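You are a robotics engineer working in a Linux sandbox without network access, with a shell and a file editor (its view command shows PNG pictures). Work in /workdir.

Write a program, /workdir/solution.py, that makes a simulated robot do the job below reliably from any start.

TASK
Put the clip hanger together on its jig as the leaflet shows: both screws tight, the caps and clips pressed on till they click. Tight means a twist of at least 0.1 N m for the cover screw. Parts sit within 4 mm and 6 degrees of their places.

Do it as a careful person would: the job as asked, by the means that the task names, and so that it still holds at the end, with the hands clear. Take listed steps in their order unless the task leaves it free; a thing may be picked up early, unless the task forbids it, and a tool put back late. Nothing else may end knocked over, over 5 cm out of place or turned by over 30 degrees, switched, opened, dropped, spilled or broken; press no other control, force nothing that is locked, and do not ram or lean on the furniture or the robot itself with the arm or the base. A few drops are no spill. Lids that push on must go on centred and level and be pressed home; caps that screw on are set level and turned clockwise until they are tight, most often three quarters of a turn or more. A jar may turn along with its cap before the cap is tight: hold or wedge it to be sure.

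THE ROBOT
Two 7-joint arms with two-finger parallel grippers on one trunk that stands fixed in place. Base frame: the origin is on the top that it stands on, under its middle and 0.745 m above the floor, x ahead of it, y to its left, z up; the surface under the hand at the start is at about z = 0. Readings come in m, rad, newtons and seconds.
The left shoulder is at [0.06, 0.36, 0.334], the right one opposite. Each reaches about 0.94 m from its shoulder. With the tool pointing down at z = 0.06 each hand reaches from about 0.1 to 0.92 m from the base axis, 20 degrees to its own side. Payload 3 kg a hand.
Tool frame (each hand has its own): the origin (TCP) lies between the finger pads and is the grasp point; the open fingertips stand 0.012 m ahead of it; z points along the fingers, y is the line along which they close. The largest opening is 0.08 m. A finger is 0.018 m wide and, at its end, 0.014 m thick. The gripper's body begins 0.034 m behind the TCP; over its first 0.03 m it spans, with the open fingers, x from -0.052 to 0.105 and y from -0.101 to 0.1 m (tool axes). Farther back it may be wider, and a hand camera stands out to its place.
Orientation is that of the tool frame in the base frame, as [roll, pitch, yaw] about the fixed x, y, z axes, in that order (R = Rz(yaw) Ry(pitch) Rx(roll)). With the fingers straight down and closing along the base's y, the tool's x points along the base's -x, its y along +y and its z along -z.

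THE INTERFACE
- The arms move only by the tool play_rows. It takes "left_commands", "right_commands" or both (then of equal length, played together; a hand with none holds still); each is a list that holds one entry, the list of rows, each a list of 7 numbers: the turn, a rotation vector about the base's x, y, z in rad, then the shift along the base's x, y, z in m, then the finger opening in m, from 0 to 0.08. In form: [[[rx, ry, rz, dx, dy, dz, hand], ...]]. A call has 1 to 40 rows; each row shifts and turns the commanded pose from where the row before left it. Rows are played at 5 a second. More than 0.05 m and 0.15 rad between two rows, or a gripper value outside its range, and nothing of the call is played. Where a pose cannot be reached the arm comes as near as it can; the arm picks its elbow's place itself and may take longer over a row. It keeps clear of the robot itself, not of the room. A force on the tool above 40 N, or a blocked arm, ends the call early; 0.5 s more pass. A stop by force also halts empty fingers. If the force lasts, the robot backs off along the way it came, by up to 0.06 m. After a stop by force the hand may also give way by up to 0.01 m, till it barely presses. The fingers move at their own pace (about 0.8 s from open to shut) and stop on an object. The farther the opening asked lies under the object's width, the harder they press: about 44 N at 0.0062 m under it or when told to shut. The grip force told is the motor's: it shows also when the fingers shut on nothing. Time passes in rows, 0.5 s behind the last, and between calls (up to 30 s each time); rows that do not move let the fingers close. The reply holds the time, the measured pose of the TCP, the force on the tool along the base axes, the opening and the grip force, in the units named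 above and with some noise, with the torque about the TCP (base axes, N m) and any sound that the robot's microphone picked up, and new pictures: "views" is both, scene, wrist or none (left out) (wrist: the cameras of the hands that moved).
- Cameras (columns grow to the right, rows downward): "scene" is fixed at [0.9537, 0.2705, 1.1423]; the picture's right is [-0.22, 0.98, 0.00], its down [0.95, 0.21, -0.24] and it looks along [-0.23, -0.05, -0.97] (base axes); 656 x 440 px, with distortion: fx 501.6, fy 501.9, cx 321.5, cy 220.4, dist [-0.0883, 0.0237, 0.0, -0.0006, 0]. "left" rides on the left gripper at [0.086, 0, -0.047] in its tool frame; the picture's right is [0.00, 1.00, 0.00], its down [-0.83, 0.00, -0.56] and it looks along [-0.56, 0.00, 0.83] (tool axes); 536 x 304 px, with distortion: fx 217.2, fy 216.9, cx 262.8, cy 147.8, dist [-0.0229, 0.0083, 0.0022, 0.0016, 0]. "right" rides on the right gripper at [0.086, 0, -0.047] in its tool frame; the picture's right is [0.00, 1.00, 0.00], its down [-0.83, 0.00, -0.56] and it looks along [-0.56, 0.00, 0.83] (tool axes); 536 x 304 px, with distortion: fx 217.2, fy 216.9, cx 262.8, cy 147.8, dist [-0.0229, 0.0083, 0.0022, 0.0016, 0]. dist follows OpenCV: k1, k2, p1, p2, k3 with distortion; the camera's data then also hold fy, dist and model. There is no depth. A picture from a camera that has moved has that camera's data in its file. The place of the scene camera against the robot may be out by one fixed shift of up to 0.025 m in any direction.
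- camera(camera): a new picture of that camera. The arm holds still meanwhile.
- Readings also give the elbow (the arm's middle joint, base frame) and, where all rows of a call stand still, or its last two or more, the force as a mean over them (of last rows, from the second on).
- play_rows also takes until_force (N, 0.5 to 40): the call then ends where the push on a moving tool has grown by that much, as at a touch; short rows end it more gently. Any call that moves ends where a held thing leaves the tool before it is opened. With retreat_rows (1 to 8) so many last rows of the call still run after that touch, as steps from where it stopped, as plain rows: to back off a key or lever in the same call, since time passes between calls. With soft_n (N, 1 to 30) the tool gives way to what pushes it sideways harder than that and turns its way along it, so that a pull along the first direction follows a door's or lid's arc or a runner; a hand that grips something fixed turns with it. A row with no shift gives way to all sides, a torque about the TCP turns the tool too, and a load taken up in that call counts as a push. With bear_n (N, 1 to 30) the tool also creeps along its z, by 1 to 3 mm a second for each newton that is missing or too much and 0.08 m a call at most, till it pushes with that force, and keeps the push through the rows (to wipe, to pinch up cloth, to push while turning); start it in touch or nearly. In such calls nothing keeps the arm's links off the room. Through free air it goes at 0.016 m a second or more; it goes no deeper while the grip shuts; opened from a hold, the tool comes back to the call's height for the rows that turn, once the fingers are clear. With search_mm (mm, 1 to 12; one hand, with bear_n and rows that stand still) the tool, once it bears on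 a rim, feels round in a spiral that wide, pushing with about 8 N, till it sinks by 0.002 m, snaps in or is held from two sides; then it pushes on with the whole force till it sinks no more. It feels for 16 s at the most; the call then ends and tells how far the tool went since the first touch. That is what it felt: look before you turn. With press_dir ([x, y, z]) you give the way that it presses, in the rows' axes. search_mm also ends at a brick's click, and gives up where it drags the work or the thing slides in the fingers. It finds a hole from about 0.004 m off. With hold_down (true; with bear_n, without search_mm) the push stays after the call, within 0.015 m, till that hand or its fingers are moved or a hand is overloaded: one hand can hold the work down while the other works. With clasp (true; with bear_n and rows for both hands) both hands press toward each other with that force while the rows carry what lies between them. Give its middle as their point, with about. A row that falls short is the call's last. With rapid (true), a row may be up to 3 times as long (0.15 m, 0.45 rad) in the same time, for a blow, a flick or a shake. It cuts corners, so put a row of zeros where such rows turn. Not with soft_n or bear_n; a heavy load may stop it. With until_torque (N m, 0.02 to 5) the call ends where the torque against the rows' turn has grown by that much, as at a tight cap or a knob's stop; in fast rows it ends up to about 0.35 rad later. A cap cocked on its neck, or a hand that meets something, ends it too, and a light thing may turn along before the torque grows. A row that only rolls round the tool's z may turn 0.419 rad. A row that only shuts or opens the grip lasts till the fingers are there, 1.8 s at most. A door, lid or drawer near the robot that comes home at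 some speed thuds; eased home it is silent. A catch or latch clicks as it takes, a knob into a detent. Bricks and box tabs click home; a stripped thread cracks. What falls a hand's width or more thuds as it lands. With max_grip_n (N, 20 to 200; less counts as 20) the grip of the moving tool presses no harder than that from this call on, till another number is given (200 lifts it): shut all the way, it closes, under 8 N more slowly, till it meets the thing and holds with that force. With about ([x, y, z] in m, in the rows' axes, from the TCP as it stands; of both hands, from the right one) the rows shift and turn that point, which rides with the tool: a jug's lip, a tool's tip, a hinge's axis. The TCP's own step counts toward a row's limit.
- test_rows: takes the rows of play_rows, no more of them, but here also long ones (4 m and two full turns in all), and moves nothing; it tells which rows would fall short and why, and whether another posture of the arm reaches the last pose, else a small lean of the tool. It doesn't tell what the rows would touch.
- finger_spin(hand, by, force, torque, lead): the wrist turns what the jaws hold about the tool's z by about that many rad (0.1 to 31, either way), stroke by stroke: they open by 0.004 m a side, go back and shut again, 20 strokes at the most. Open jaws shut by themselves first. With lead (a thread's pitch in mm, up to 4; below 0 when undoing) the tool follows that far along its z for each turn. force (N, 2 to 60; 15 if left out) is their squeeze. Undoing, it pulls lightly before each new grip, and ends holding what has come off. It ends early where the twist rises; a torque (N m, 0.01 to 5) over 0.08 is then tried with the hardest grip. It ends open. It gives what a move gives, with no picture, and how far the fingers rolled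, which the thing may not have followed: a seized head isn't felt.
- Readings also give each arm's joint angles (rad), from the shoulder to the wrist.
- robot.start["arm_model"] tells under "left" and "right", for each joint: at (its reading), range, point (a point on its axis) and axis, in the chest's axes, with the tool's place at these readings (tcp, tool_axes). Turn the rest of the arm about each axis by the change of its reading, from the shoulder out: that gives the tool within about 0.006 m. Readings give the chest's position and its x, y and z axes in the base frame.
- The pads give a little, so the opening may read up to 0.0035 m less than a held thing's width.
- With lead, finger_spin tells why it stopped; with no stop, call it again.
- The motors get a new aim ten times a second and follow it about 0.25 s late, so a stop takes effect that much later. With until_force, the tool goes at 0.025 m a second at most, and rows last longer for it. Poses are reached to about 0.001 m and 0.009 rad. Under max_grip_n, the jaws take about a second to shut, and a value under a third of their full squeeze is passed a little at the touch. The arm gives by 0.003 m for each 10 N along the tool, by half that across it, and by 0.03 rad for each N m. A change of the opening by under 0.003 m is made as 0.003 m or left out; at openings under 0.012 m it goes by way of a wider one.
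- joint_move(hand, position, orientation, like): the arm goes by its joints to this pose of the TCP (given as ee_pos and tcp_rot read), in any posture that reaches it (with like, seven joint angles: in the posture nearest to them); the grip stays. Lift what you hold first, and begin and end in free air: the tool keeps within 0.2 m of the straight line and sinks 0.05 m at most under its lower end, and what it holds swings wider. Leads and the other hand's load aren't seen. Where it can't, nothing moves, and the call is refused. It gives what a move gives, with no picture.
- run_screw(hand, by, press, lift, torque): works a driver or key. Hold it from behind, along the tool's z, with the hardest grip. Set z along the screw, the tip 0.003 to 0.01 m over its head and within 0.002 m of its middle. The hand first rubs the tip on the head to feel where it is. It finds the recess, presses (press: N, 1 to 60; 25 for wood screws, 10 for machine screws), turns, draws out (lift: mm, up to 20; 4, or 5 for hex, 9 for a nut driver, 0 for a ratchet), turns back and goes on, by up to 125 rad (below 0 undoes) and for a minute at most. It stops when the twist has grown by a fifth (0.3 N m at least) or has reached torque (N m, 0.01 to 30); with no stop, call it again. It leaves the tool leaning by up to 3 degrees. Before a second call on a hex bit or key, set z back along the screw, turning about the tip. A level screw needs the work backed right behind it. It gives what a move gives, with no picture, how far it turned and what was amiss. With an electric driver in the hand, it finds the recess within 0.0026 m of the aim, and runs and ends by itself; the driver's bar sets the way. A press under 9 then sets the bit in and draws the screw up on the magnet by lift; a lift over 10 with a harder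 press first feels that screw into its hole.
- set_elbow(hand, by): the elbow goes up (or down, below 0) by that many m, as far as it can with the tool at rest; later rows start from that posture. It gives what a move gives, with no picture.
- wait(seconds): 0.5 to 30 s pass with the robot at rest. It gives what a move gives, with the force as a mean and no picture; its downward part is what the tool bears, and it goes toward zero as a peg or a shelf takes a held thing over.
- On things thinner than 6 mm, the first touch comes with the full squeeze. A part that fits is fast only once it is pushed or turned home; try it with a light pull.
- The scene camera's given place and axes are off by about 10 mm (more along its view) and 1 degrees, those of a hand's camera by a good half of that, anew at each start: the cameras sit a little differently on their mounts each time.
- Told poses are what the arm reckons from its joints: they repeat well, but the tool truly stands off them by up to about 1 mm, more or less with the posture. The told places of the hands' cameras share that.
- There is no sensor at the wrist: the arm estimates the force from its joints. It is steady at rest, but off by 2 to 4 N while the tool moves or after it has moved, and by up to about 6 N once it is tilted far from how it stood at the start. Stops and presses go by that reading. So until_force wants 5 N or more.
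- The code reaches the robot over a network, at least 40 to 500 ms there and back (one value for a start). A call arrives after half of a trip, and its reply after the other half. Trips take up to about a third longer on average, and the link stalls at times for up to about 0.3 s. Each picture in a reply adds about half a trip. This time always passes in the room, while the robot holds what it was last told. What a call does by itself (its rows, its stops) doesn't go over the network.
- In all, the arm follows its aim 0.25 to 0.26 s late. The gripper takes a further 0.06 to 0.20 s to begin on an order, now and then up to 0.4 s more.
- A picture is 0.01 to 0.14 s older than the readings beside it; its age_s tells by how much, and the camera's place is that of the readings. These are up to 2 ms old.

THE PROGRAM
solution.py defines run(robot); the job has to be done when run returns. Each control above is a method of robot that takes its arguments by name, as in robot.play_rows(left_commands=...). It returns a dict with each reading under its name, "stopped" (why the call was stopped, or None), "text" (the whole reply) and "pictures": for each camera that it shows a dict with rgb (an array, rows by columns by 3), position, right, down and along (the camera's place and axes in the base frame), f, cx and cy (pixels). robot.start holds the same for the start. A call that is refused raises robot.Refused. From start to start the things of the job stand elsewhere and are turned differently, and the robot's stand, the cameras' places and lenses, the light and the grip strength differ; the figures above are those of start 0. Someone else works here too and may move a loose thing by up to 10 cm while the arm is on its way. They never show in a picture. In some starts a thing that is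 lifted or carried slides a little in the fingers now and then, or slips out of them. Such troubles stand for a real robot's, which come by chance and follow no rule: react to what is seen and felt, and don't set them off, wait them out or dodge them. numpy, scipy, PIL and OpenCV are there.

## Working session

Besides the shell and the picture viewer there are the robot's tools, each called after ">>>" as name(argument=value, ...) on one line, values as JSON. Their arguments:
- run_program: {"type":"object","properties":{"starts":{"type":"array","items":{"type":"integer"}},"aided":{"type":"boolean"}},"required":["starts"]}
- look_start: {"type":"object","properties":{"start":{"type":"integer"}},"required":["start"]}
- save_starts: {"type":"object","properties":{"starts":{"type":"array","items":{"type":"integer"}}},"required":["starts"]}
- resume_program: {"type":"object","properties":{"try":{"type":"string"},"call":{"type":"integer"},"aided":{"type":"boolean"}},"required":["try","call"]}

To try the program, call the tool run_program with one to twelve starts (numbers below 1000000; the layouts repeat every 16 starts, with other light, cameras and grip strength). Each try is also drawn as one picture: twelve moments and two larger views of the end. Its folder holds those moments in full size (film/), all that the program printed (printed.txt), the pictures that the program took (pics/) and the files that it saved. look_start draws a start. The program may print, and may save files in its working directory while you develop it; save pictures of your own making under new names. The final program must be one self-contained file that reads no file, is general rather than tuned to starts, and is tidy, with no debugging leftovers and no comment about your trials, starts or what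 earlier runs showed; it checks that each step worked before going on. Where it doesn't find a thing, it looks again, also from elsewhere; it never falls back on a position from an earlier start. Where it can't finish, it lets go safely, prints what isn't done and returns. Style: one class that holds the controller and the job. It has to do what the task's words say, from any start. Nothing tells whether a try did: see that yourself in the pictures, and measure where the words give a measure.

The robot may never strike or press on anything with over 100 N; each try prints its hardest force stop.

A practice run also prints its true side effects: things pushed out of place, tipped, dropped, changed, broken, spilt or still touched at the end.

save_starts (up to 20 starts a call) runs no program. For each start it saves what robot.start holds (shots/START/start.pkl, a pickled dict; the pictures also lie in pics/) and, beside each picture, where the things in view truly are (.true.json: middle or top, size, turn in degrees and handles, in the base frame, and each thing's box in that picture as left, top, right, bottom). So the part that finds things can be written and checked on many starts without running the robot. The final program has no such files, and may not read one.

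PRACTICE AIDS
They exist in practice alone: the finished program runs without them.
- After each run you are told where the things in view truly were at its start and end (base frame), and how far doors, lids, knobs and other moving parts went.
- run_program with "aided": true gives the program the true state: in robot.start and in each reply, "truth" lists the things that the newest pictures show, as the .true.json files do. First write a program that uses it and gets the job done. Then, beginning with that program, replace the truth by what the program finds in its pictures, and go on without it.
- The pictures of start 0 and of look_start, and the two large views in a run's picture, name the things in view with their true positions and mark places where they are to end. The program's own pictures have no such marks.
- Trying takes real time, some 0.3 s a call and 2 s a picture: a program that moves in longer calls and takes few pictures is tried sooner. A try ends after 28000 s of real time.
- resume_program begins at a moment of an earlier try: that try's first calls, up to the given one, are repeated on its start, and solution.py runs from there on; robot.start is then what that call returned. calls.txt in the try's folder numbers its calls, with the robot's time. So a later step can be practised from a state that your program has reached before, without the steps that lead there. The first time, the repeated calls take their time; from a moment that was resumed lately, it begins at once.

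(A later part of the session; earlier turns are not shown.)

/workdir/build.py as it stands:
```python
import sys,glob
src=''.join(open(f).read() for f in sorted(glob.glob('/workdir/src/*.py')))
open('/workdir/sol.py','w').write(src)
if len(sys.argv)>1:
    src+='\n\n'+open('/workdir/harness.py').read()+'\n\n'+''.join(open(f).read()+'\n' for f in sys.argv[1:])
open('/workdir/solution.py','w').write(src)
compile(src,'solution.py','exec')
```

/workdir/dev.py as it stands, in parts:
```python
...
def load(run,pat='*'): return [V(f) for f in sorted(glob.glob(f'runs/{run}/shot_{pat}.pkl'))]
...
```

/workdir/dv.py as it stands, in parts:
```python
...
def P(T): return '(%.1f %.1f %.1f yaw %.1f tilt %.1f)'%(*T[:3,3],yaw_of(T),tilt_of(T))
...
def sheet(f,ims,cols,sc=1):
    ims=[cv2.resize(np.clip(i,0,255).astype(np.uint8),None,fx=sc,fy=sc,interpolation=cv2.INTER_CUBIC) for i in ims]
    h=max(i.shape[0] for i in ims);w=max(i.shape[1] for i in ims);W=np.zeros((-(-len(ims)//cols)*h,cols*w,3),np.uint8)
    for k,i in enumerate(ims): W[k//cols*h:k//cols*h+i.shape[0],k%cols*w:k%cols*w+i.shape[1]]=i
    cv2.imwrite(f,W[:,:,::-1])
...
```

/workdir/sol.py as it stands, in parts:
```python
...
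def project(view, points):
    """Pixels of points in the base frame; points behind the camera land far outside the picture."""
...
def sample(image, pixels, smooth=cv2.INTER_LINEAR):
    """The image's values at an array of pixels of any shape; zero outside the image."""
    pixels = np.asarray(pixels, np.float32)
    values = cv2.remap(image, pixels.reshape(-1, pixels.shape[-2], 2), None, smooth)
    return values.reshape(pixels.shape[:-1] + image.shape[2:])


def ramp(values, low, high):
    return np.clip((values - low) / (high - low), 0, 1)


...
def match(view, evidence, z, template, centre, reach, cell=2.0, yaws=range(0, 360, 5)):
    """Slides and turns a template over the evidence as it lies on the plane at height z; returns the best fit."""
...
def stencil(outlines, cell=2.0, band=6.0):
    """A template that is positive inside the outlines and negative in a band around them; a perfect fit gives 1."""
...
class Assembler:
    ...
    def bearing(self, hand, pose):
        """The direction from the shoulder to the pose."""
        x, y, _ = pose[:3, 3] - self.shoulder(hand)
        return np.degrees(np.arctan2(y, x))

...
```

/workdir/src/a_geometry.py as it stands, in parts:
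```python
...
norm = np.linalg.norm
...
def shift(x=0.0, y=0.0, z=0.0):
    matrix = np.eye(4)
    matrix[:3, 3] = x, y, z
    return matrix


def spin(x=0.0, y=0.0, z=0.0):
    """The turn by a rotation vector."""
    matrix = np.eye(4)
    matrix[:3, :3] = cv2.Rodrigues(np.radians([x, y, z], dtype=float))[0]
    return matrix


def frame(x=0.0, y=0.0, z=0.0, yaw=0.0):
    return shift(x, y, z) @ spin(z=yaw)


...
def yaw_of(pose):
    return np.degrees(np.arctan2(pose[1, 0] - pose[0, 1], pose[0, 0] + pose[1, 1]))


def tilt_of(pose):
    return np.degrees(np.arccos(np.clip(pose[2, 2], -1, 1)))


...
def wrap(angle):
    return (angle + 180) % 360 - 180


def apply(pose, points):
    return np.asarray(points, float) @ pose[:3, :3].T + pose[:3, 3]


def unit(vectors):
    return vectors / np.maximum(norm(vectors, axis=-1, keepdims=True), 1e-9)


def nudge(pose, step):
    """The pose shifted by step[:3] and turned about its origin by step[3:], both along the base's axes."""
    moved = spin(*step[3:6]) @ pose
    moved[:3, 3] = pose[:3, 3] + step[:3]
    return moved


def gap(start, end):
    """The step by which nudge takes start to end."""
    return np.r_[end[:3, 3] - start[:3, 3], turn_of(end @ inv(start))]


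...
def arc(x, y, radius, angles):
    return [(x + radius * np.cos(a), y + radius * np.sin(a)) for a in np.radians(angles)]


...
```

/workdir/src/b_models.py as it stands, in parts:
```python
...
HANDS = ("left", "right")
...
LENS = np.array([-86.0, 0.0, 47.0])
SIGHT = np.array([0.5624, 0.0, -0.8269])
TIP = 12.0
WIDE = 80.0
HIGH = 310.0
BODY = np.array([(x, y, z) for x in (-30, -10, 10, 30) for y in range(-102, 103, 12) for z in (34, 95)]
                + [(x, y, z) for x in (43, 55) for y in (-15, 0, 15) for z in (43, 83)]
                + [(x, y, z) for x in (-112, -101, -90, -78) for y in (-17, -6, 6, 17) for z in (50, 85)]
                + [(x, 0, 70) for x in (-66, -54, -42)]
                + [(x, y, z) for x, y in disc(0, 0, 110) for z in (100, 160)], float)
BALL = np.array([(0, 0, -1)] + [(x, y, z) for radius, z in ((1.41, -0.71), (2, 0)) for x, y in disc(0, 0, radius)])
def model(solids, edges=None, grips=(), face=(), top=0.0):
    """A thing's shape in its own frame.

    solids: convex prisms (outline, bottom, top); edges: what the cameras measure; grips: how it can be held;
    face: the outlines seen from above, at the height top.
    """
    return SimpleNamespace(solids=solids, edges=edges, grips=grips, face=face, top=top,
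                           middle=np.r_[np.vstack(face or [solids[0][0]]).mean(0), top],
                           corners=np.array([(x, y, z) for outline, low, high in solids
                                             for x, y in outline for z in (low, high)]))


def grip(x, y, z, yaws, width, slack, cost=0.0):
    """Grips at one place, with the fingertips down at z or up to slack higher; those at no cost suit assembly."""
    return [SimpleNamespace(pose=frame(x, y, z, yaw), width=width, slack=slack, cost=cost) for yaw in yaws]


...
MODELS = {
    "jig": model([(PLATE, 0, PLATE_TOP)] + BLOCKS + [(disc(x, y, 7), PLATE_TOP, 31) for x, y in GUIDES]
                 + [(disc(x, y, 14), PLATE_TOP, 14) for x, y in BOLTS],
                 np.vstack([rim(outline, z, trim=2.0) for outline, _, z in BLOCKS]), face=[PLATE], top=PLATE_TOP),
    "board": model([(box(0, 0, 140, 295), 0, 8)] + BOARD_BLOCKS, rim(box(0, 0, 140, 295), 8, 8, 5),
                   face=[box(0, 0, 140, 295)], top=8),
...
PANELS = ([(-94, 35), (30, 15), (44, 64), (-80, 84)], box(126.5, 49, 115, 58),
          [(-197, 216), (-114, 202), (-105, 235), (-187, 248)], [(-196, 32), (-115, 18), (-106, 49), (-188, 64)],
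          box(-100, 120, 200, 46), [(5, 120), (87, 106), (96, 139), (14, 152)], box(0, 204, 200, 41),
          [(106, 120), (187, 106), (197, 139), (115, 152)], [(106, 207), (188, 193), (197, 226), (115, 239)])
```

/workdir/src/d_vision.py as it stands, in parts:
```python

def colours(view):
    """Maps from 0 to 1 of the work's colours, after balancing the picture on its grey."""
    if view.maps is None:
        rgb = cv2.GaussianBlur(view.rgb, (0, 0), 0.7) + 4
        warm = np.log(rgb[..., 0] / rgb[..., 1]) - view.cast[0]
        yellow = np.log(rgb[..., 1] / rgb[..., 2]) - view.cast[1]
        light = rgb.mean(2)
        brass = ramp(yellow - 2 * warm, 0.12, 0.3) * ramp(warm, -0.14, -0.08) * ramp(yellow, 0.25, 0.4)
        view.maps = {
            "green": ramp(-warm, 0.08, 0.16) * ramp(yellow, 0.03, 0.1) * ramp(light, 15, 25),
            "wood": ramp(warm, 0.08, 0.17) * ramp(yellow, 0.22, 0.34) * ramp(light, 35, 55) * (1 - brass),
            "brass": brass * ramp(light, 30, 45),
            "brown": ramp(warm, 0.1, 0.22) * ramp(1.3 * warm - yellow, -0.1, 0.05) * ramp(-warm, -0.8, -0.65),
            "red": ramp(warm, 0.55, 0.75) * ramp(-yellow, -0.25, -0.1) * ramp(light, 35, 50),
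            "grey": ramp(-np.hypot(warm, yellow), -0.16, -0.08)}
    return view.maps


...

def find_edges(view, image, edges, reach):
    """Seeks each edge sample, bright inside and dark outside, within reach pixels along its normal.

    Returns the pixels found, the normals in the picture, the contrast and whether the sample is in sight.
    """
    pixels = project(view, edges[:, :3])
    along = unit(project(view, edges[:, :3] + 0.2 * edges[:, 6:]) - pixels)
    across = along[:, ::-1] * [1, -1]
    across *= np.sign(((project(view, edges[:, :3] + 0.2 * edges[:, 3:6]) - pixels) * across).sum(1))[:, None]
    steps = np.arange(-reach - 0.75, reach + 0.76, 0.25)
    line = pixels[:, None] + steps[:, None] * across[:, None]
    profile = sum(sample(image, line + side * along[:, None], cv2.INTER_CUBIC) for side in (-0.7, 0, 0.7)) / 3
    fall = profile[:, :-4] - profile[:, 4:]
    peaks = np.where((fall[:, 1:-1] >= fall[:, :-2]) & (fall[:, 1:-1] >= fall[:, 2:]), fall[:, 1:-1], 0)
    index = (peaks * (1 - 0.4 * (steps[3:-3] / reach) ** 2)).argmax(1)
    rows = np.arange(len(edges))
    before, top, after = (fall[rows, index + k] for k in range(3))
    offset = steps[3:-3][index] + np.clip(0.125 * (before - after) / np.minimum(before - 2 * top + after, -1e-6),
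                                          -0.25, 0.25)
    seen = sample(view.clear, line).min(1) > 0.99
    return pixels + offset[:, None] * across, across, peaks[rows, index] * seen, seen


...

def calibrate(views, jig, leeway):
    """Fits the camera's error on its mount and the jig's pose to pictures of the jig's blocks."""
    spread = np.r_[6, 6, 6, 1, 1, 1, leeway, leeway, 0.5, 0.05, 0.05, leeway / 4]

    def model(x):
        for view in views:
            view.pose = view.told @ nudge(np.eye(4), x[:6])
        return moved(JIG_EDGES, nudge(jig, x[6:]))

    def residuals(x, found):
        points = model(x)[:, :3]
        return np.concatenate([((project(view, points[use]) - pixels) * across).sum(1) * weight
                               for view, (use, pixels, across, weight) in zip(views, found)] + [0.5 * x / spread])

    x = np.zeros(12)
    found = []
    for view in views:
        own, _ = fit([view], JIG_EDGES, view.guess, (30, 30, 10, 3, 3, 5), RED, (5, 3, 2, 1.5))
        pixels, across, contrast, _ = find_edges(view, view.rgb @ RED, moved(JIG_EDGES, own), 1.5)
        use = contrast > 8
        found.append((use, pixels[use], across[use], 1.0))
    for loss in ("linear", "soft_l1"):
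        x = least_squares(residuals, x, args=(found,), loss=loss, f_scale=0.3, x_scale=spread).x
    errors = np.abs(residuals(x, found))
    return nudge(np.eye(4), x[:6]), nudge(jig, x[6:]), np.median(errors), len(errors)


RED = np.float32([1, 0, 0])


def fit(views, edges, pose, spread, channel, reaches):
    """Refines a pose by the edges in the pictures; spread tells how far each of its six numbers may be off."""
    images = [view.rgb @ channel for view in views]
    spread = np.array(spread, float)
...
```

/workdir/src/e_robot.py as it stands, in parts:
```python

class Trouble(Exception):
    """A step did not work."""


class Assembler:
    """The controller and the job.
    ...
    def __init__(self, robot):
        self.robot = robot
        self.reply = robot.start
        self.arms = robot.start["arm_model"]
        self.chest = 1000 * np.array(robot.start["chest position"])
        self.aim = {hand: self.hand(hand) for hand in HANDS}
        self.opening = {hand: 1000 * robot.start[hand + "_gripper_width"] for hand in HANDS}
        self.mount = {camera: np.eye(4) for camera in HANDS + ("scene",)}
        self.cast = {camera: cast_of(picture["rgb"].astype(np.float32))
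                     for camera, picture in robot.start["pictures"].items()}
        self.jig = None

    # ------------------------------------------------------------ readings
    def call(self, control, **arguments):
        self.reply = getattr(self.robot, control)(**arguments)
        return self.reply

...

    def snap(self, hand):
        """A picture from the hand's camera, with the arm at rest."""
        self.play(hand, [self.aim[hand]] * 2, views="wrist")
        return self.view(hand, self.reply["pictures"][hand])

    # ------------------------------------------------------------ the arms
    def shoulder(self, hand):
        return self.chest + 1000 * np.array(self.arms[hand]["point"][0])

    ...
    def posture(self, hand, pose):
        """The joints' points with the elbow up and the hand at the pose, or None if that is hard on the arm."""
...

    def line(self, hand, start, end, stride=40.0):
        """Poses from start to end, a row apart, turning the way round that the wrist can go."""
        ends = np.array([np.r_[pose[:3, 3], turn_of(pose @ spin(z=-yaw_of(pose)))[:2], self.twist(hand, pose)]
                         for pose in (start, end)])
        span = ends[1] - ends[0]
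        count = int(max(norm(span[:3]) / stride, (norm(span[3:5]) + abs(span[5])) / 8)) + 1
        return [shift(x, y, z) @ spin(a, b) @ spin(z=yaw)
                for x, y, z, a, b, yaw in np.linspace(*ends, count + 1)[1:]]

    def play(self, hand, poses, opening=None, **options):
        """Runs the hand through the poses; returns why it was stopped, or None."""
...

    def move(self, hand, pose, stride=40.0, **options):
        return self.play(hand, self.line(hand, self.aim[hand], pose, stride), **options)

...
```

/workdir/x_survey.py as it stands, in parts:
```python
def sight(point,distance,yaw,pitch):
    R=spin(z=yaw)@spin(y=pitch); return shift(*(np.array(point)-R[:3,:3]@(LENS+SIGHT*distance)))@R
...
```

```bash
cd /workdir && python3 - <<'E'
s=open('src/b_models.py').read()
old=s[s.index('    return SimpleNamespace(solids=solids'):s.index('def grip(')]
s=s.replace(old,'''    skin = [(*point, z) for outline, low, high in solids for z in (low, high)
            for a, b in zip(outline, np.roll(outline, -1, axis=0))
            for point in np.linspace(a, b, int(norm(b - a) / 10) + 1, endpoint=False)]
    low, high = np.min(skin, axis=0), np.max(skin, axis=0)
    return SimpleNamespace(solids=solids, edges=edges, grips=grips, face=face, top=top, skin=np.array(skin),
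                           middle=(low + high) / 2, size=norm(high - low))


''')
s=s.replace("HIGH = 310.0\n","HIGH = 310.0\nCORNER = np.array([-200.0, -900.0])\n")
open('src/b_models.py','w').write(s)
s=open('src/e_robot.py').read()
s=s.replace('''class Trouble(Exception):
    """A step did not work."""


''','')
s=s.replace("        self.jig = None\n",'''        self.held = dict.fromkeys(HANDS)
        self.things = [self.thing("base", shift(*self.shoulder(hand)[:2])) for hand in HANDS]
        self.ceiling = 275.0
        self.views = []
        self.jig = None
''')
s=s.replace('''    def snap(self, hand):
        """A picture from the hand's camera, with the arm at rest."""
        self.play(hand, [self.aim[hand]] * 2, views="wrist")
        return self.view(hand, self.reply["pictures"][hand])
''','''    def snap(self, hand):
        """A picture from the hand's camera, with the arm at rest."""
        self.play(hand, [self.aim[hand]] * 2, views="wrist")
        return self.view(hand, self.reply["pictures"][hand])
''')
s=s[:s.index('    def move(self')]+'''    def move(self, hand, pose, stride=25.0, **options):
        return self.play(hand, self.line(hand, self.aim[hand], pose, stride), **options)

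    def raise_elbow(self, hand):
        if abs(self.reply[hand + "_joint angles"][2]) > 0.3:
            self.call("set_elbow", hand=hand, by=0.3)
'''
s=s.replace("def line(self, hand, start, end, stride=40.0)","def line(self, hand, start, end, stride=25.0)")
open('src/e_robot.py','w').write(s)
E
cat > src/f_plan.py <<'E'

    # ------------------------------------------------------------ keeping clear

    @staticmethod
    def thing(kind, pose):
        return SimpleNamespace(kind=kind, pose=pose, model=MODELS[kind], fitted=False)

    def relief(self, without=None):
        """Maps of the height of everything known, one mm to a cell: as it is, and widened by 2, 7 and 12 mm."""
        carried = [held.thing for held in self.held.values() if held]
        prisms = [apply(thing.pose, [(x, y, z) for x, y in outline for z in (low, high)])
                  for thing in self.things if not any(thing is other for other in carried + [without])
                  for outline, low, high in thing.model.solids]
        heights = np.zeros((2000, 1400), np.float32)
        for prism in sorted(prisms, key=lambda prism: prism[:, 2].max()):
            hull = cv2.convexHull(np.int32(16 * (prism[:, :2] - CORNER)))
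            cv2.fillConvexPoly(heights, hull, prism[:, 2].max(), shift=4)
        heights = np.maximum(heights, self.ceiling)
        return {margin: cv2.dilate(heights, np.ones((2 * margin + 1,) * 2)) for margin in (0, 2, 7, 12)}

    @staticmethod
    def height_at(heights, points):
        column, row = np.clip(np.round(points[..., :2] - CORNER).astype(int), 0, (1399, 1999)).T
        return heights[row, column].T

    def depth(self, heights, points, floor=0.0):
        """How far the deepest of the points lies in the relief; below zero, how far it is above it."""
        return (np.maximum(self.height_at(heights, points), floor) - points[:, 2]).max()

    @staticmethod
    def fingers(opening):
        return np.array([(x, side * (opening / 2 + y), z) for side in (-1, 1) for x in np.linspace(-9, 9, 5)
                         for y, z in ((0, -TIP), (5, -TIP), (10, -TIP), (14, -TIP), (16, 9), (22, 17), (28, 25))])

    def bulk(self, hand, pose):
        """Points on the gripper's body, the wrist and the forearm, or None if the pose is out of easy reach."""
        joints = self.posture(hand, pose)
        if joints is None:
            return None
        centres = [joints[4] + share * (joints[3] - joints[4]) for share in (0, 0.25, 0.5)]
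        centres.append(apply(pose, (0, 0, 207)))
        return np.vstack([apply(pose, BODY)] + [centre + radius * BALL
                                                for centre, radius in zip(centres, (75, 70, 60, 55))])

    def is_clear(self, hand, pose, relief, margin=4.0):
        bulk = self.bulk(hand, pose)
        return bulk is not None and self.depth(relief[7], bulk) < -margin

    def way(self, hand, stops, relief):
        """The poses of the lowest clear way through the stops, and its cost."""
        poses = stops[:1] + [pose for a, b in zip(stops, stops[1:]) for pose in self.line(hand, a, b)]
        held = self.held[hand]
        low = self.fingers(self.opening[hand])
        if held:
            low = np.vstack([low, apply(held.pose, held.thing.model.skin)])
        floor = 0 if len(poses) < 5 else 20 if held else 45
        heights, cost = [], len(poses)
        for pose in poses:
            bulk = self.bulk(hand, pose)
            if bulk is None:
                bulk, cost = apply(pose, BODY), cost + 50
            lift = max(self.depth(relief[12], apply(pose, low), floor) + 8, self.depth(relief[12], bulk) + 8, 0)
            heights.append(pose[2, 3] + lift)
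            cost += lift / (20 if held else 100)
        raised = [shift(z=min(height, 400) - pose[2, 3]) @ pose
                  for pose, height in zip(poses, ndimage.maximum_filter1d(heights, 3))]
        corners = stops[:1] + raised + stops[-1:]
        return cost, [pose for a, b in zip(corners, corners[1:]) for pose in self.line(hand, a, b, 40)]

    def travel(self, hand, goal, opening=None, **options):
        """Takes the hand to the goal, over or round everything known; returns why it was stopped, or None."""
        self.raise_elbow(hand)
        if opening is not None:
            self.opening[hand] = opening
        start, relief = self.aim[hand], self.relief()
        cost, poses = self.way(hand, [start, goal], relief)
        direct = self.line(hand, start, goal)
        if cost > 2 * len(direct) + 15:
            for radius in (120, 240):
                for x, y in arc(0, 0, radius, range(0, 360, 60)):
                    other = self.way(hand, [start, shift(x, y) @ direct[len(direct) // 2], goal], relief)
                    cost, poses = min((cost, poses), other, key=lambda way: way[0])
        return self.play(hand, poses, **options)

    def viewpoint(self, hand, point, distance, yaw, pitch=20.0):
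        """A clear pose from which the hand's camera looks at the point, as near to the wish as can be."""
        relief = self.relief()
        changes = sorted((abs(turn) / 45 + abs(tip) / 12 + farther / 30, turn, tip, farther)
                         for turn in range(-180, 180, 30) for tip in range(-50, 21, 10) for farther in range(0, 241, 30))
        for _, turn, tip, farther in changes:
            pose = shift(*point) @ spin(z=yaw + turn) @ spin(y=pitch + tip) @ shift(*-LENS - SIGHT * (distance + farther))
            if self.depth(relief[12], apply(pose, self.fingers(self.opening[hand])), 15) < -8:
                if self.is_clear(hand, pose, relief, 10):
                    return pose
        return None
E
python3 - <<'E'
s=open('/workdir/src/d_vision.py').read()
a=s.index('def find_edges'); b=s.index('def calibrate')
s=s[:a]+'''def placed(edges, pose, view):
    """Points, normals and tangents of the edge samples of a thing at the pose, as the camera meets them."""
    points, normals, tangents = apply(pose, edges[:, :3]), edges[:, 3:6] @ pose[:3, :3].T, edges[:, 6:9] @ pose[:3, :3].T
    flanks = unit(np.cross(tangents, points - view.pose[:3, 3]))
    return points + edges[:, 9:] * flanks, np.where(edges[:, 9:] > 0, flanks, normals), tangents


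def find_edges(view, image, edges, pose, reach):
    """Seeks each edge sample, bright inside and dark outside, within reach pixels along its normal.

    Returns the pixels found, the normals in the picture, the contrast and whether the sample is in sight.
    """
    points, normals, tangents = placed(edges, pose, view)
    pixels = project(view, points)
    along = unit(project(view, points + 0.2 * tangents) - pixels)
    across = along[:, ::-1] * [1, -1]
    across *= np.sign(((project(view, points + 0.2 * normals) - pixels) * across).sum(1))[:, None]
    steps = np.arange(-reach - 0.75, reach + 0.76, 0.25)
    line = pixels[:, None] + steps[:, None] * across[:, None]
    profile = sum(sample(image, line + side * along[:, None], cv2.INTER_CUBIC) for side in (-0.7, 0, 0.7)) / 3
    fall = profile[:, :-4] - profile[:, 4:]
    peaks = np.where((fall[:, 1:-1] >= fall[:, :-2]) & (fall[:, 1:-1] >= fall[:, 2:]), fall[:, 1:-1], 0)
    index = (peaks * (1 - 0.4 * (steps[3:-3] / reach) ** 2)).argmax(1)
    rows = np.arange(len(edges))
    before, top, after = (fall[rows, index + k] for k in range(3))
    offset = steps[3:-3][index] + np.clip(0.125 * (before - after) / np.minimum(before - 2 * top + after, -1e-6),
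                                          -0.25, 0.25)
    seen = sample(view.clear, line).min(1) > 0.99
    return pixels + offset[:, None] * across, across, peaks[rows, index] * seen, seen


def misfit(view, edges, pose, found):
    """How many pixels each edge that was found lies from where the pose puts it."""
    pixels, across, contrast, _ = found
    return ((project(view, placed(edges, pose, view)[0]) - pixels) * across).sum(1)[contrast > 4]


def fit(views, edges, pose, spread, reaches, channel=RED):
    """Refines a pose by the edges in the pictures; spread tells how far each of its six numbers may be off.

    Returns the pose and the share of the edges in sight that agree with it.
    """
    images = [view.rgb @ channel for view in views]
    spread = np.array(spread, float)
    x = np.zeros(6)
    for reach in reaches:
        found = [find_edges(view, image, edges, pose @ nudge(np.eye(4), x), reach) for view, image in zip(views, images)]

        def residuals(x):
            trial = pose @ nudge(np.eye(4), x)
            return np.concatenate([misfit(view, edges, trial, each) for view, each in zip(views, found)] + [x / spread])

        x = least_squares(residuals, x, loss="cauchy", f_scale=0.25 * reach, x_scale=spread, max_nfev=12).x
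    errors = np.abs(residuals(x)[:-6])
    return pose @ nudge(np.eye(4), x), (errors < 0.8).sum() / max(sum(seen.sum() for *_, seen in found), 8)


def calibrate(views, guesses, leeway):
    """Fits the camera's error on its mount and the jig's place to pictures of the jig's blocks."""
    edges = MODELS["jig"].edges
    spread = np.r_[6, 6, 6, 1, 1, 1, leeway, leeway, leeway / 4]
    found = []
    for view, guess in zip(views, guesses):
        own, _ = fit([view], edges, guess, (30, 30, 10, 3, 3, 5), (5, 3, 2, 1.5))
        found.append(find_edges(view, view.rgb @ RED, edges, own, 1.5))

    def jig_at(x):
        return guesses[0] @ frame(x[6], x[7], 0, x[8])

    def residuals(x):
        for view in views:
            view.pose = view.told @ nudge(np.eye(4), x[:6])
        return np.concatenate([misfit(view, edges, jig_at(x), each) for view, each in zip(views, found)]
                              + [0.5 * x / spread])

    x = np.zeros(9)
    for loss in ("linear", "soft_l1"):
        x = least_squares(residuals, x, loss=loss, f_scale=0.3, x_scale=spread).x
    return nudge(np.eye(4), x[:6]), jig_at(x), np.median(np.abs(residuals(x)))


def find_leaflet(views, jig):
    """Finds the leaflet on its stand, somewhere behind the jig, by the green panels on its paper."""
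    spots = np.array([(u, v) for u in range(-203, 204, 14) for v in range(4, 270, 12)], float)
    inside = np.max([[cv2.pointPolygonTest(np.float32(panel), tuple(spot), True) for spot in spots]
                     for panel in PANELS], axis=0)
    weights = np.where(inside > 0, 1 / (inside > 0).sum(), -1 / (inside <= 0).sum())
    face = np.c_[spots[:, 0], spots[:, 1] * 0.5, 6 + spots[:, 1] * 0.866]
    maps = [cv2.GaussianBlur(colours(view)["print"] * view.clear, (0, 0), 1.5) for view in views]
    best = jig @ shift(0, 270)
    for reach, step, turn in ((300, 15, 6), (18, 4, 1.5), (6, 2, 0.5)):
        steps = np.arange(-reach, reach + 1, step)
        offsets = np.array([(x, y, 0) for x in steps for y in steps if abs(y) < 200], float)
        trials = []
        for yaw in turn * np.arange(-6, 7):
            points = apply(best, offsets[:, None] + apply(spin(z=yaw), face))
            scores = sum(sample(image, project(view, points)) @ weights for view, image in zip(views, maps))
            trials.append((scores.max(), best @ frame(*offsets[scores.argmax()], yaw)))
        score, best = max(trials, key=lambda trial: trial[0])
    return score, best
'''
s=s.replace('''            "grey":''','''            "print": ramp(-warm, -0.02, 0.06) * ramp(yellow, 0.04, 0.1) - ramp(warm, 0.0, 0.03) * ramp(yellow, 0.05, 0.1),
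            "grey":''')
s=s.replace("\n\ndef colours(view):","\n\nRED = np.float32([1, 0, 0])\n\n\ndef colours(view):")
open('/workdir/src/d_vision.py','w').write(s)
E
python3 build.py && cat > t1.py <<'E'
exec(open('dv.py').read().split("if __name__")[0])
import json
def startviews(n):
    s=pickle.load(open(f'shots/{n}/start.pkl','rb')); a=Assembler(SimpleNamespace(start=s))
    return a,[a.view(c,p) for c,p in s['pictures'].items()]
ims=[]
for n in range(16):
    a,vs=startviews(n); v=[v for v in vs if v.camera=='scene'][0]
    jig=frame(665,168,0,90) if n!=9 else frame(415,19,0,90)
    t=time.time(); s,T=find_leaflet([v],jig)
    tr=[t for t in json.load(open(f'shots/{n}/pics/000_scene.true.json'))['things'] if t['name']=='leaflet']
    print(n,round(s,2),P(T@shift(0,96)),tr and (tr[0]['centre'],tr[0]['yaw']),round(time.time()-t,1))
    if n in(0,1,6,8): ims+= [v.rgb,np.dstack([128+127*colours(v)['print']]*3)]
sheet('v/a.png',ims,4,0.7)
E
python3 t1.py
```

```text
0 0.38 (282.7 216.6 0.0 yaw 95.5 tilt 0.0) ([0.307, 0.21, 0.133], 95.0) 0.8
1 0.17 (225.7 -47.4 0.0 yaw 59.0 tilt 0.0) ([0.291, 0.108, 0.133], 89.0) 0.7
2 0.53 (320.4 190.8 0.0 yaw 93.5 tilt 0.0) ([0.326, 0.165, 0.133], 94.0) 0.7
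3 0.44 (356.8 149.4 0.0 yaw 105.5 tilt 0.0) ([0.368, 0.149, 0.133], 106.0) 0.7
4 0.41 (288.1 76.5 0.0 yaw 88.5 tilt 0.0) ([0.308, 0.056, 0.133], 88.0) 0.7
5 0.28 (271.1 215.5 0.0 yaw 88.5 tilt 0.0) ([0.31, 0.223, 0.133], 90.0) 0.8
6 0.17 (369.8 171.4 0.0 yaw 58.0 tilt 0.0) ([0.389, 0.185, 0.133], 90.0) 0.8
7 0.22 (323.1 203.0 0.0 yaw 93.0 tilt 0.0) ([0.307, 0.201, 0.133], 92.0) 0.7
8 0.16 (267.8 213.3 0.0 yaw 52.5 tilt 0.0) ([0.298, 0.218, 0.133], 87.0) 0.7
9 0.21 (86.9 -133.0 0.0 yaw 67.5 tilt 0.0) [] 0.7
10 0.52 (293.0 202.0 0.0 yaw 90.0 tilt 0.0) ([0.304, 0.168, 0.133], 90.0) 0.7
11 0.42 (281.7 196.2 0.0 yaw 94.5 tilt 0.0) ([0.302, 0.179, 0.133], 95.0) 0.7
12 0.37 (337.0 227.6 0.0 yaw 89.0 tilt 0.0) ([0.319, 0.205, 0.133], 87.0) 0.7
13 0.4 (201.8 349.5 0.0 yaw 87.5 tilt 0.0) ([0.305, 0.227, 0.133], 93.0) 0.7
14 0.49 (312.8 269.9 0.0 yaw 83.0 tilt 0.0) ([0.311, 0.253, 0.133], 84.0) 0.7
15 0.21 (322.9 57.7 0.0 yaw 58.0 tilt 0.0) ([0.313, 0.072, 0.133], 87.0) 0.7
```

View /workdir/v/a.png

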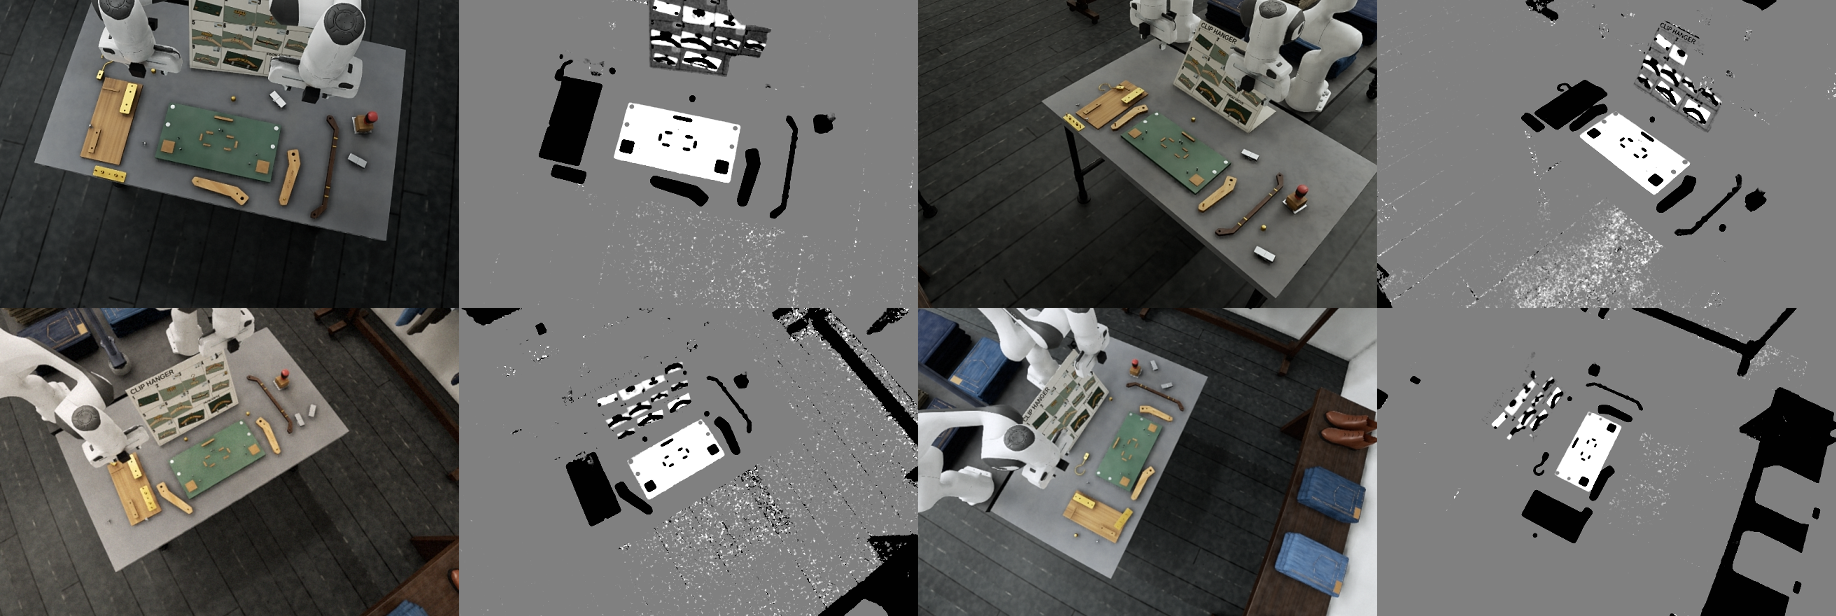

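```bash
cd /workdir && cat > harness.py <<'E'
import pickle as _pk
_n=[0]; _tag=['']; _truth={}
_view=Assembler.view
def _logged(self,camera,picture):
    v=_view(self,camera,picture); _n[0]+=1
    d=dict(vars(v)); d['rgb']=picture['rgb']; d['clear']=d['clear'].astype(np.uint8); d['truth']=self.reply.get('truth'); d['time']=self.reply.get('time_s')
    d['things']=[(t.kind,t.pose.copy(),t.fitted) for t in self.things]; d['held']={h:(x.thing.kind,x.pose.copy()) for h,x in self.held.items() if x}
    _pk.dump(d,open(f'view_{_n[0]:03d}_{_tag[0]}.pkl','wb')); v.number=_n[0]
    return v
Assembler.view=_logged
def P(T): return 'None' if T is None else '(%.1f %.1f %.1f yaw %.1f tilt %.1f)'%(*T[:3,3],yaw_of(T),tilt_of(T))
_KIND={'pinned yoke':('yoke',(0,0,11.5)),'brass hook':('hook',(0,43.5,7)),'left hanger arm':('left arm',(-96.5,-28.5,16.5)),'right hanger arm':('right arm',(96.5,-28.5,16.5)),
 'yoke cover':('cover',(0,0,2.5)),'cranked trouser bar':('bar',(0,-12.5,7.5)),'cover screw':('screw',(0,0,7.5)),'domed cap':('cap',(0,0,8)),'trouser clip':('clip',(0,-10,7)),
 'fittings board':('board',(0,0,9)),'leaflet':('leaflet',(0,96,132.5)),'stubby screwdriver':('screwdriver',None)}
def true_things(truth):
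    if isinstance(truth,dict): truth=truth['things']
    out=[]
    for t in truth or []:
        if t['name'] not in _KIND: continue
        k,c=_KIND[t['name']]; p=1000*np.array(t['centre'])
        T=frame(p[0],p[1],0) if c is None else frame(*p,t['yaw'])@shift(*-np.array(c))
        out.append((k,T,p,t))
    return out
E
cat > x_survey.py <<'E'
JIGT=stencil([PLATE],3.0,9.0)
def coarse_jig(v,centre,reach):
    m=colours(v); return match(v,2*m['green']-1,12,JIGT,centre,reach,3.0,range(0,360,4))
BL=stencil([o for o,_,z in BLOCKS],1.5,5.0)
def fine_jig(v,T,both=True):
    m=colours(v); y=yaw_of(T); best=(-9,None)
    for flip in((0,180) if both else (0,)):
        c=apply(T,[0,-22 if flip else 0,0])
        r=match(v,2*m['wood']-1,16,BL,c,215,1.5,y+flip+np.arange(-4,5,2))
        if r[0]>best[0]: best=r
    return best
def run(robot):
    a=Assembler(robot); seen={}
    def note():
        for k,T,p,t in true_things(a.reply.get('truth')): seen[k,tuple(p.round())]=(k,T,p,t)
    _tag[0]='start'; res=[]; note()
    for c,p in robot.start['pictures'].items():
        v=a.view(c,p); s,T=coarse_jig(v,(550,100),600); res.append((s,T))
    jig=max(res,key=lambda r:r[0])[1]
    if abs(wrap(yaw_of(jig)-90))>90: jig=jig@shift(0,-22)@spin(z=180)
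    def look(h,point,d,yaw,pitch,tag):
        T=a.viewpoint(h,point,d,yaw,pitch)
        if T is None: print('no viewpoint',tag); return None
        r=a.travel(h,T)
        if r: print(tag,r,P(T),a.reply[h+'_joint angles'])
        _tag[0]=tag; v=a.snap(h); note(); return v
    park={'left':frame(430,620,320),'right':frame(430,-480,320)}
    a.travel('right',park['right'])
    J=yaw_of(jig)-90
    v=look('left',jig[:3,3],370,J,25,'find'); s,T=coarse_jig(v,jig[:2,3],350); s2,jig=fine_jig(v,T); J=yaw_of(jig)-90; print(round(s,2),round(s2,2),P(jig))
    look('left',apply(jig,(400,40,0)),370,J,25,'high')
    look('left',apply(jig,(130,200,0)),400,J+180,10,'leaf')
    a.ceiling=0.0; a.things+=[a.thing('jig',jig)]
    def sync():
        a.things=a.things[:3]+[a.thing(k,T) for k,T,p,t in seen.values()]
    for h in HANDS:
        vs=[];gs=[]; sync()
        if h=='right':
            a.travel('left',park['left'])
            look(h,apply(jig,(-380,20,0)),370,J,25,'high'); look(h,apply(jig,(-250,150,0)),380,J+180,15,'leaf'); sync()
        plan=[(0,0,230,0,30),(0,0,170,80,0),(0,0,170,-80,30),(0,0,170,-170,5),(0,0,120,-10,0)] if h=='left' else [(-70,0,230,0,10),(-70,0,170,-60,0),(-70,0,170,100,25),(-70,0,170,190,25),(-50,0,130,40,0)]
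        for i,(x,y,d,yaw,pitch) in enumerate(plan):
            v=look(h,apply(jig,[x,y,12]),d,J+yaw,pitch,'cal'+h[0]); s,g=fine_jig(v,jig,False); vs.append(v); gs.append(g)
        a.mount[h],j,e=calibrate(vs,gs,20); print(h,np.round(gap(np.eye(4),a.mount[h]),2),P(j),round(e,2))
        if h=='left': jig=j; a.things[2].pose=j
        for x,y in (((60,-100),(420,-60),(420,170),(60,170)) if h=='left' else ((-230,-80),(-450,-80),(-450,150),(-230,150))):
            look(h,apply(jig,[x,y,0]),250,J,20,'low')
        sync()
        todo=[(k,T,p) for k,T,p,t in seen.values() if k not in('leaflet','board','screwdriver') and (p[1]>0)==(h=='left')]
        while todo:
            todo.sort(key=lambda x:norm(x[2]-a.aim[h][:3,3])); k,T,p=todo.pop(0)
            d={'bar':230,'left arm':160,'right arm':160,'screw':100,'cap':110}.get(k,130); y=a.bearing(h,T)
            look(h,p,d,y,20,'near'+k.replace(' ',''))
            if k in('screw','clip','yoke','hook'): look(h,p,d,y+(-80 if h=='left' else 80),10,'side'+k)
    _pk.dump((jig,a.mount),open('cal.pkl','wb')); _pk.dump(list(seen.values()),open('seen.pkl','wb'))
    a.travel('right',park['right']); print('time',a.reply['time_s'])
E
python3 build.py x_survey.py
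```

```text
(no output)
```

>>> run_program(starts=[16,18], aided=true)

```text
start 16: the program ran to its end; ended at 244 s after 91 calls; force stops 0; side effects: none; picture: runs/008_start16/film.png
truly, at the start (base frame, m): pinned yoke middle [0.85, -0.16, 0.012], turned 89.0 degrees; brass hook middle [0.473, -0.292, 0.005], turned 87.0 degrees; left hanger arm middle [0.822, 0.209, 0.017], turned 59.0 degrees; right hanger arm middle [0.734, 0.422, 0.017], turned 21.0 degrees; yoke cover middle [0.585, -0.165, 0.021], turned 180.0 degrees; cranked trouser bar middle [0.671, 0.536, 0.008], turned 180.0 degrees; cover screw middle [0.725, -0.075, 0.004], turned -48.0 degrees; cover screw middle [0.707, -0.266, 0.012], turned 18.0 degrees; domed cap middle [0.462, -0.112, 0.008], turned -164.0 degrees; trouser clip middle [0.632, 0.637, 0.007], turned 163.0 degrees; domed cap middle [0.505, 0.186, 0.008], turned -133.0 degrees; trouser clip middle [0.475, 0.336, 0.007], turned -39.0 degrees; fittings board middle [0.667, -0.205, 0.009], turned 90.0 degrees; leaflet middle [0.307, 0.21, 0.133], turned 95.0 degrees; stubby screwdriver middle [0.501, 0.636, 0.052], turned -77.0 degrees; screwdriver stand middle [0.5, 0.638, 0.019], turned 106.0 degrees
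truly, at the end (base frame, m): pinned yoke middle [0.85, -0.16, 0.012], turned 89.0 degrees; brass hook middle [0.473, -0.292, 0.005], turned 87.0 degrees; left hanger arm middle [0.822, 0.209, 0.017], turned 59.0 degrees; right hanger arm middle [0.734, 0.422, 0.017], turned 21.0 degrees; yoke cover middle [0.585, -0.165, 0.021], turned 180.0 degrees; cranked trouser bar middle [0.671, 0.536, 0.008], turned 180.0 degrees; cover screw middle [0.725, -0.075, 0.004], turned -48.0 degrees; cover screw middle [0.707, -0.266, 0.012], turned 18.0 degrees; domed cap middle [0.462, -0.112, 0.008], turned -164.0 degrees; trouser clip middle [0.632, 0.637, 0.007], turned 163.0 degrees; domed cap middle [0.505, 0.186, 0.008], turned -133.0 degrees; trouser clip middle [0.475, 0.336, 0.007], turned -39.0 degrees; stubby screwdriver middle [0.501, 0.636, 0.052], turned -77.0 degrees; screwdriver stand middle [0.5, 0.638, 0.019], turned 106.0 degrees
0.77 0.74 (664.5 163.5 0.0 yaw 90.0 tilt 0.0)
left [ 3.35  0.65 -1.26 -0.19  0.33 -0.39] (665.9 169.9 0.0 yaw 90.0 tilt 0.0) 0.23
right [ 3.15  3.81 -0.83 -0.14 -0.33 -0.32] (665.1 169.6 0.0 yaw 90.1 tilt 0.0) 0.25
time 244.1

start 18: the program ran to its end; ended at 249 s after 89 calls; force stops 0; side effects: none; picture: runs/008_start18/film.png
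truly, at the start (base frame, m): pinned yoke middle [0.74, -0.165, 0.02], turned -180.0 degrees; brass hook middle [0.784, -0.252, 0.017], turned 97.0 degrees; left hanger arm middle [0.736, -0.052, 0.017], turned -18.0 degrees; right hanger arm middle [0.711, 0.421, 0.017], turned -7.0 degrees; yoke cover middle [0.585, -0.165, 0.021], turned -180.0 degrees; cranked trouser bar middle [0.601, 0.532, 0.008], turned 177.0 degrees; cover screw middle [0.44, -0.131, 0.004], turned -8.0 degrees; cover screw middle [0.821, -0.154, 0.004], turned 8.0 degrees; domed cap middle [0.516, -0.005, 0.008], turned -47.0 degrees; trouser clip middle [0.761, 0.613, 0.007], turned 175.0 degrees; domed cap middle [0.702, 0.602, 0.008], turned -30.0 degrees; trouser clip middle [0.697, 0.68, 0.007], turned 177.0 degrees; stubby screwdriver middle [0.563, 0.639, 0.052], turned -93.0 degrees; fittings board middle [0.668, -0.205, 0.009], turned 90.0 degrees; screwdriver stand middle [0.563, 0.641, 0.019], turned 91.0 degrees; leaflet middle [0.326, 0.165, 0.133], turned 94.0 degrees
truly, at the end (base frame, m): pinned yoke middle [0.74, -0.165, 0.02], turned -180.0 degrees; brass hook middle [0.784, -0.252, 0.017], turned 97.0 degrees; left hanger arm middle [0.736, -0.052, 0.017], turned -18.0 degrees; right hanger arm middle [0.711, 0.421, 0.017], turned -7.0 degrees; yoke cover middle [0.585, -0.165, 0.021], turned -180.0 degrees; cranked trouser bar middle [0.601, 0.532, 0.008], turned 177.0 degrees; cover screw middle [0.44, -0.131, 0.004], turned -8.0 degrees; cover screw middle [0.821, -0.154, 0.004], turned 8.0 degrees; domed cap middle [0.516, -0.005, 0.008], turned -47.0 degrees; trouser clip middle [0.761, 0.613, 0.007], turned 175.0 degrees; domed cap middle [0.702, 0.602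, 0.008], turned -30.0 degrees; trouser clip middle [0.697, 0.68, 0.007], turned 177.0 degrees; stubby screwdriver middle [0.563, 0.639, 0.052], turned -93.0 degrees; screwdriver stand middle [0.563, 0.641, 0.019], turned 91.0 degrees
0.78 0.78 (663.0 168.0 0.0 yaw 90.0 tilt 0.0)
left [ 5.14  3.37  1.9   0.19 -0.53 -0.71] (664.6 169.9 0.0 yaw 90.0 tilt 0.0) 0.21
right [-1.96 -5.17 -6.61 -0.12  0.39  0.52] (665.2 170.0 0.0 yaw 90.0 tilt 0.0) 0.16
time 249.2
```

```bash
ls /workdir/runs
```

```text
002_start0
003_start0
004_start0
005_start0
006_start0
007_start9
008_start16
008_start18
```

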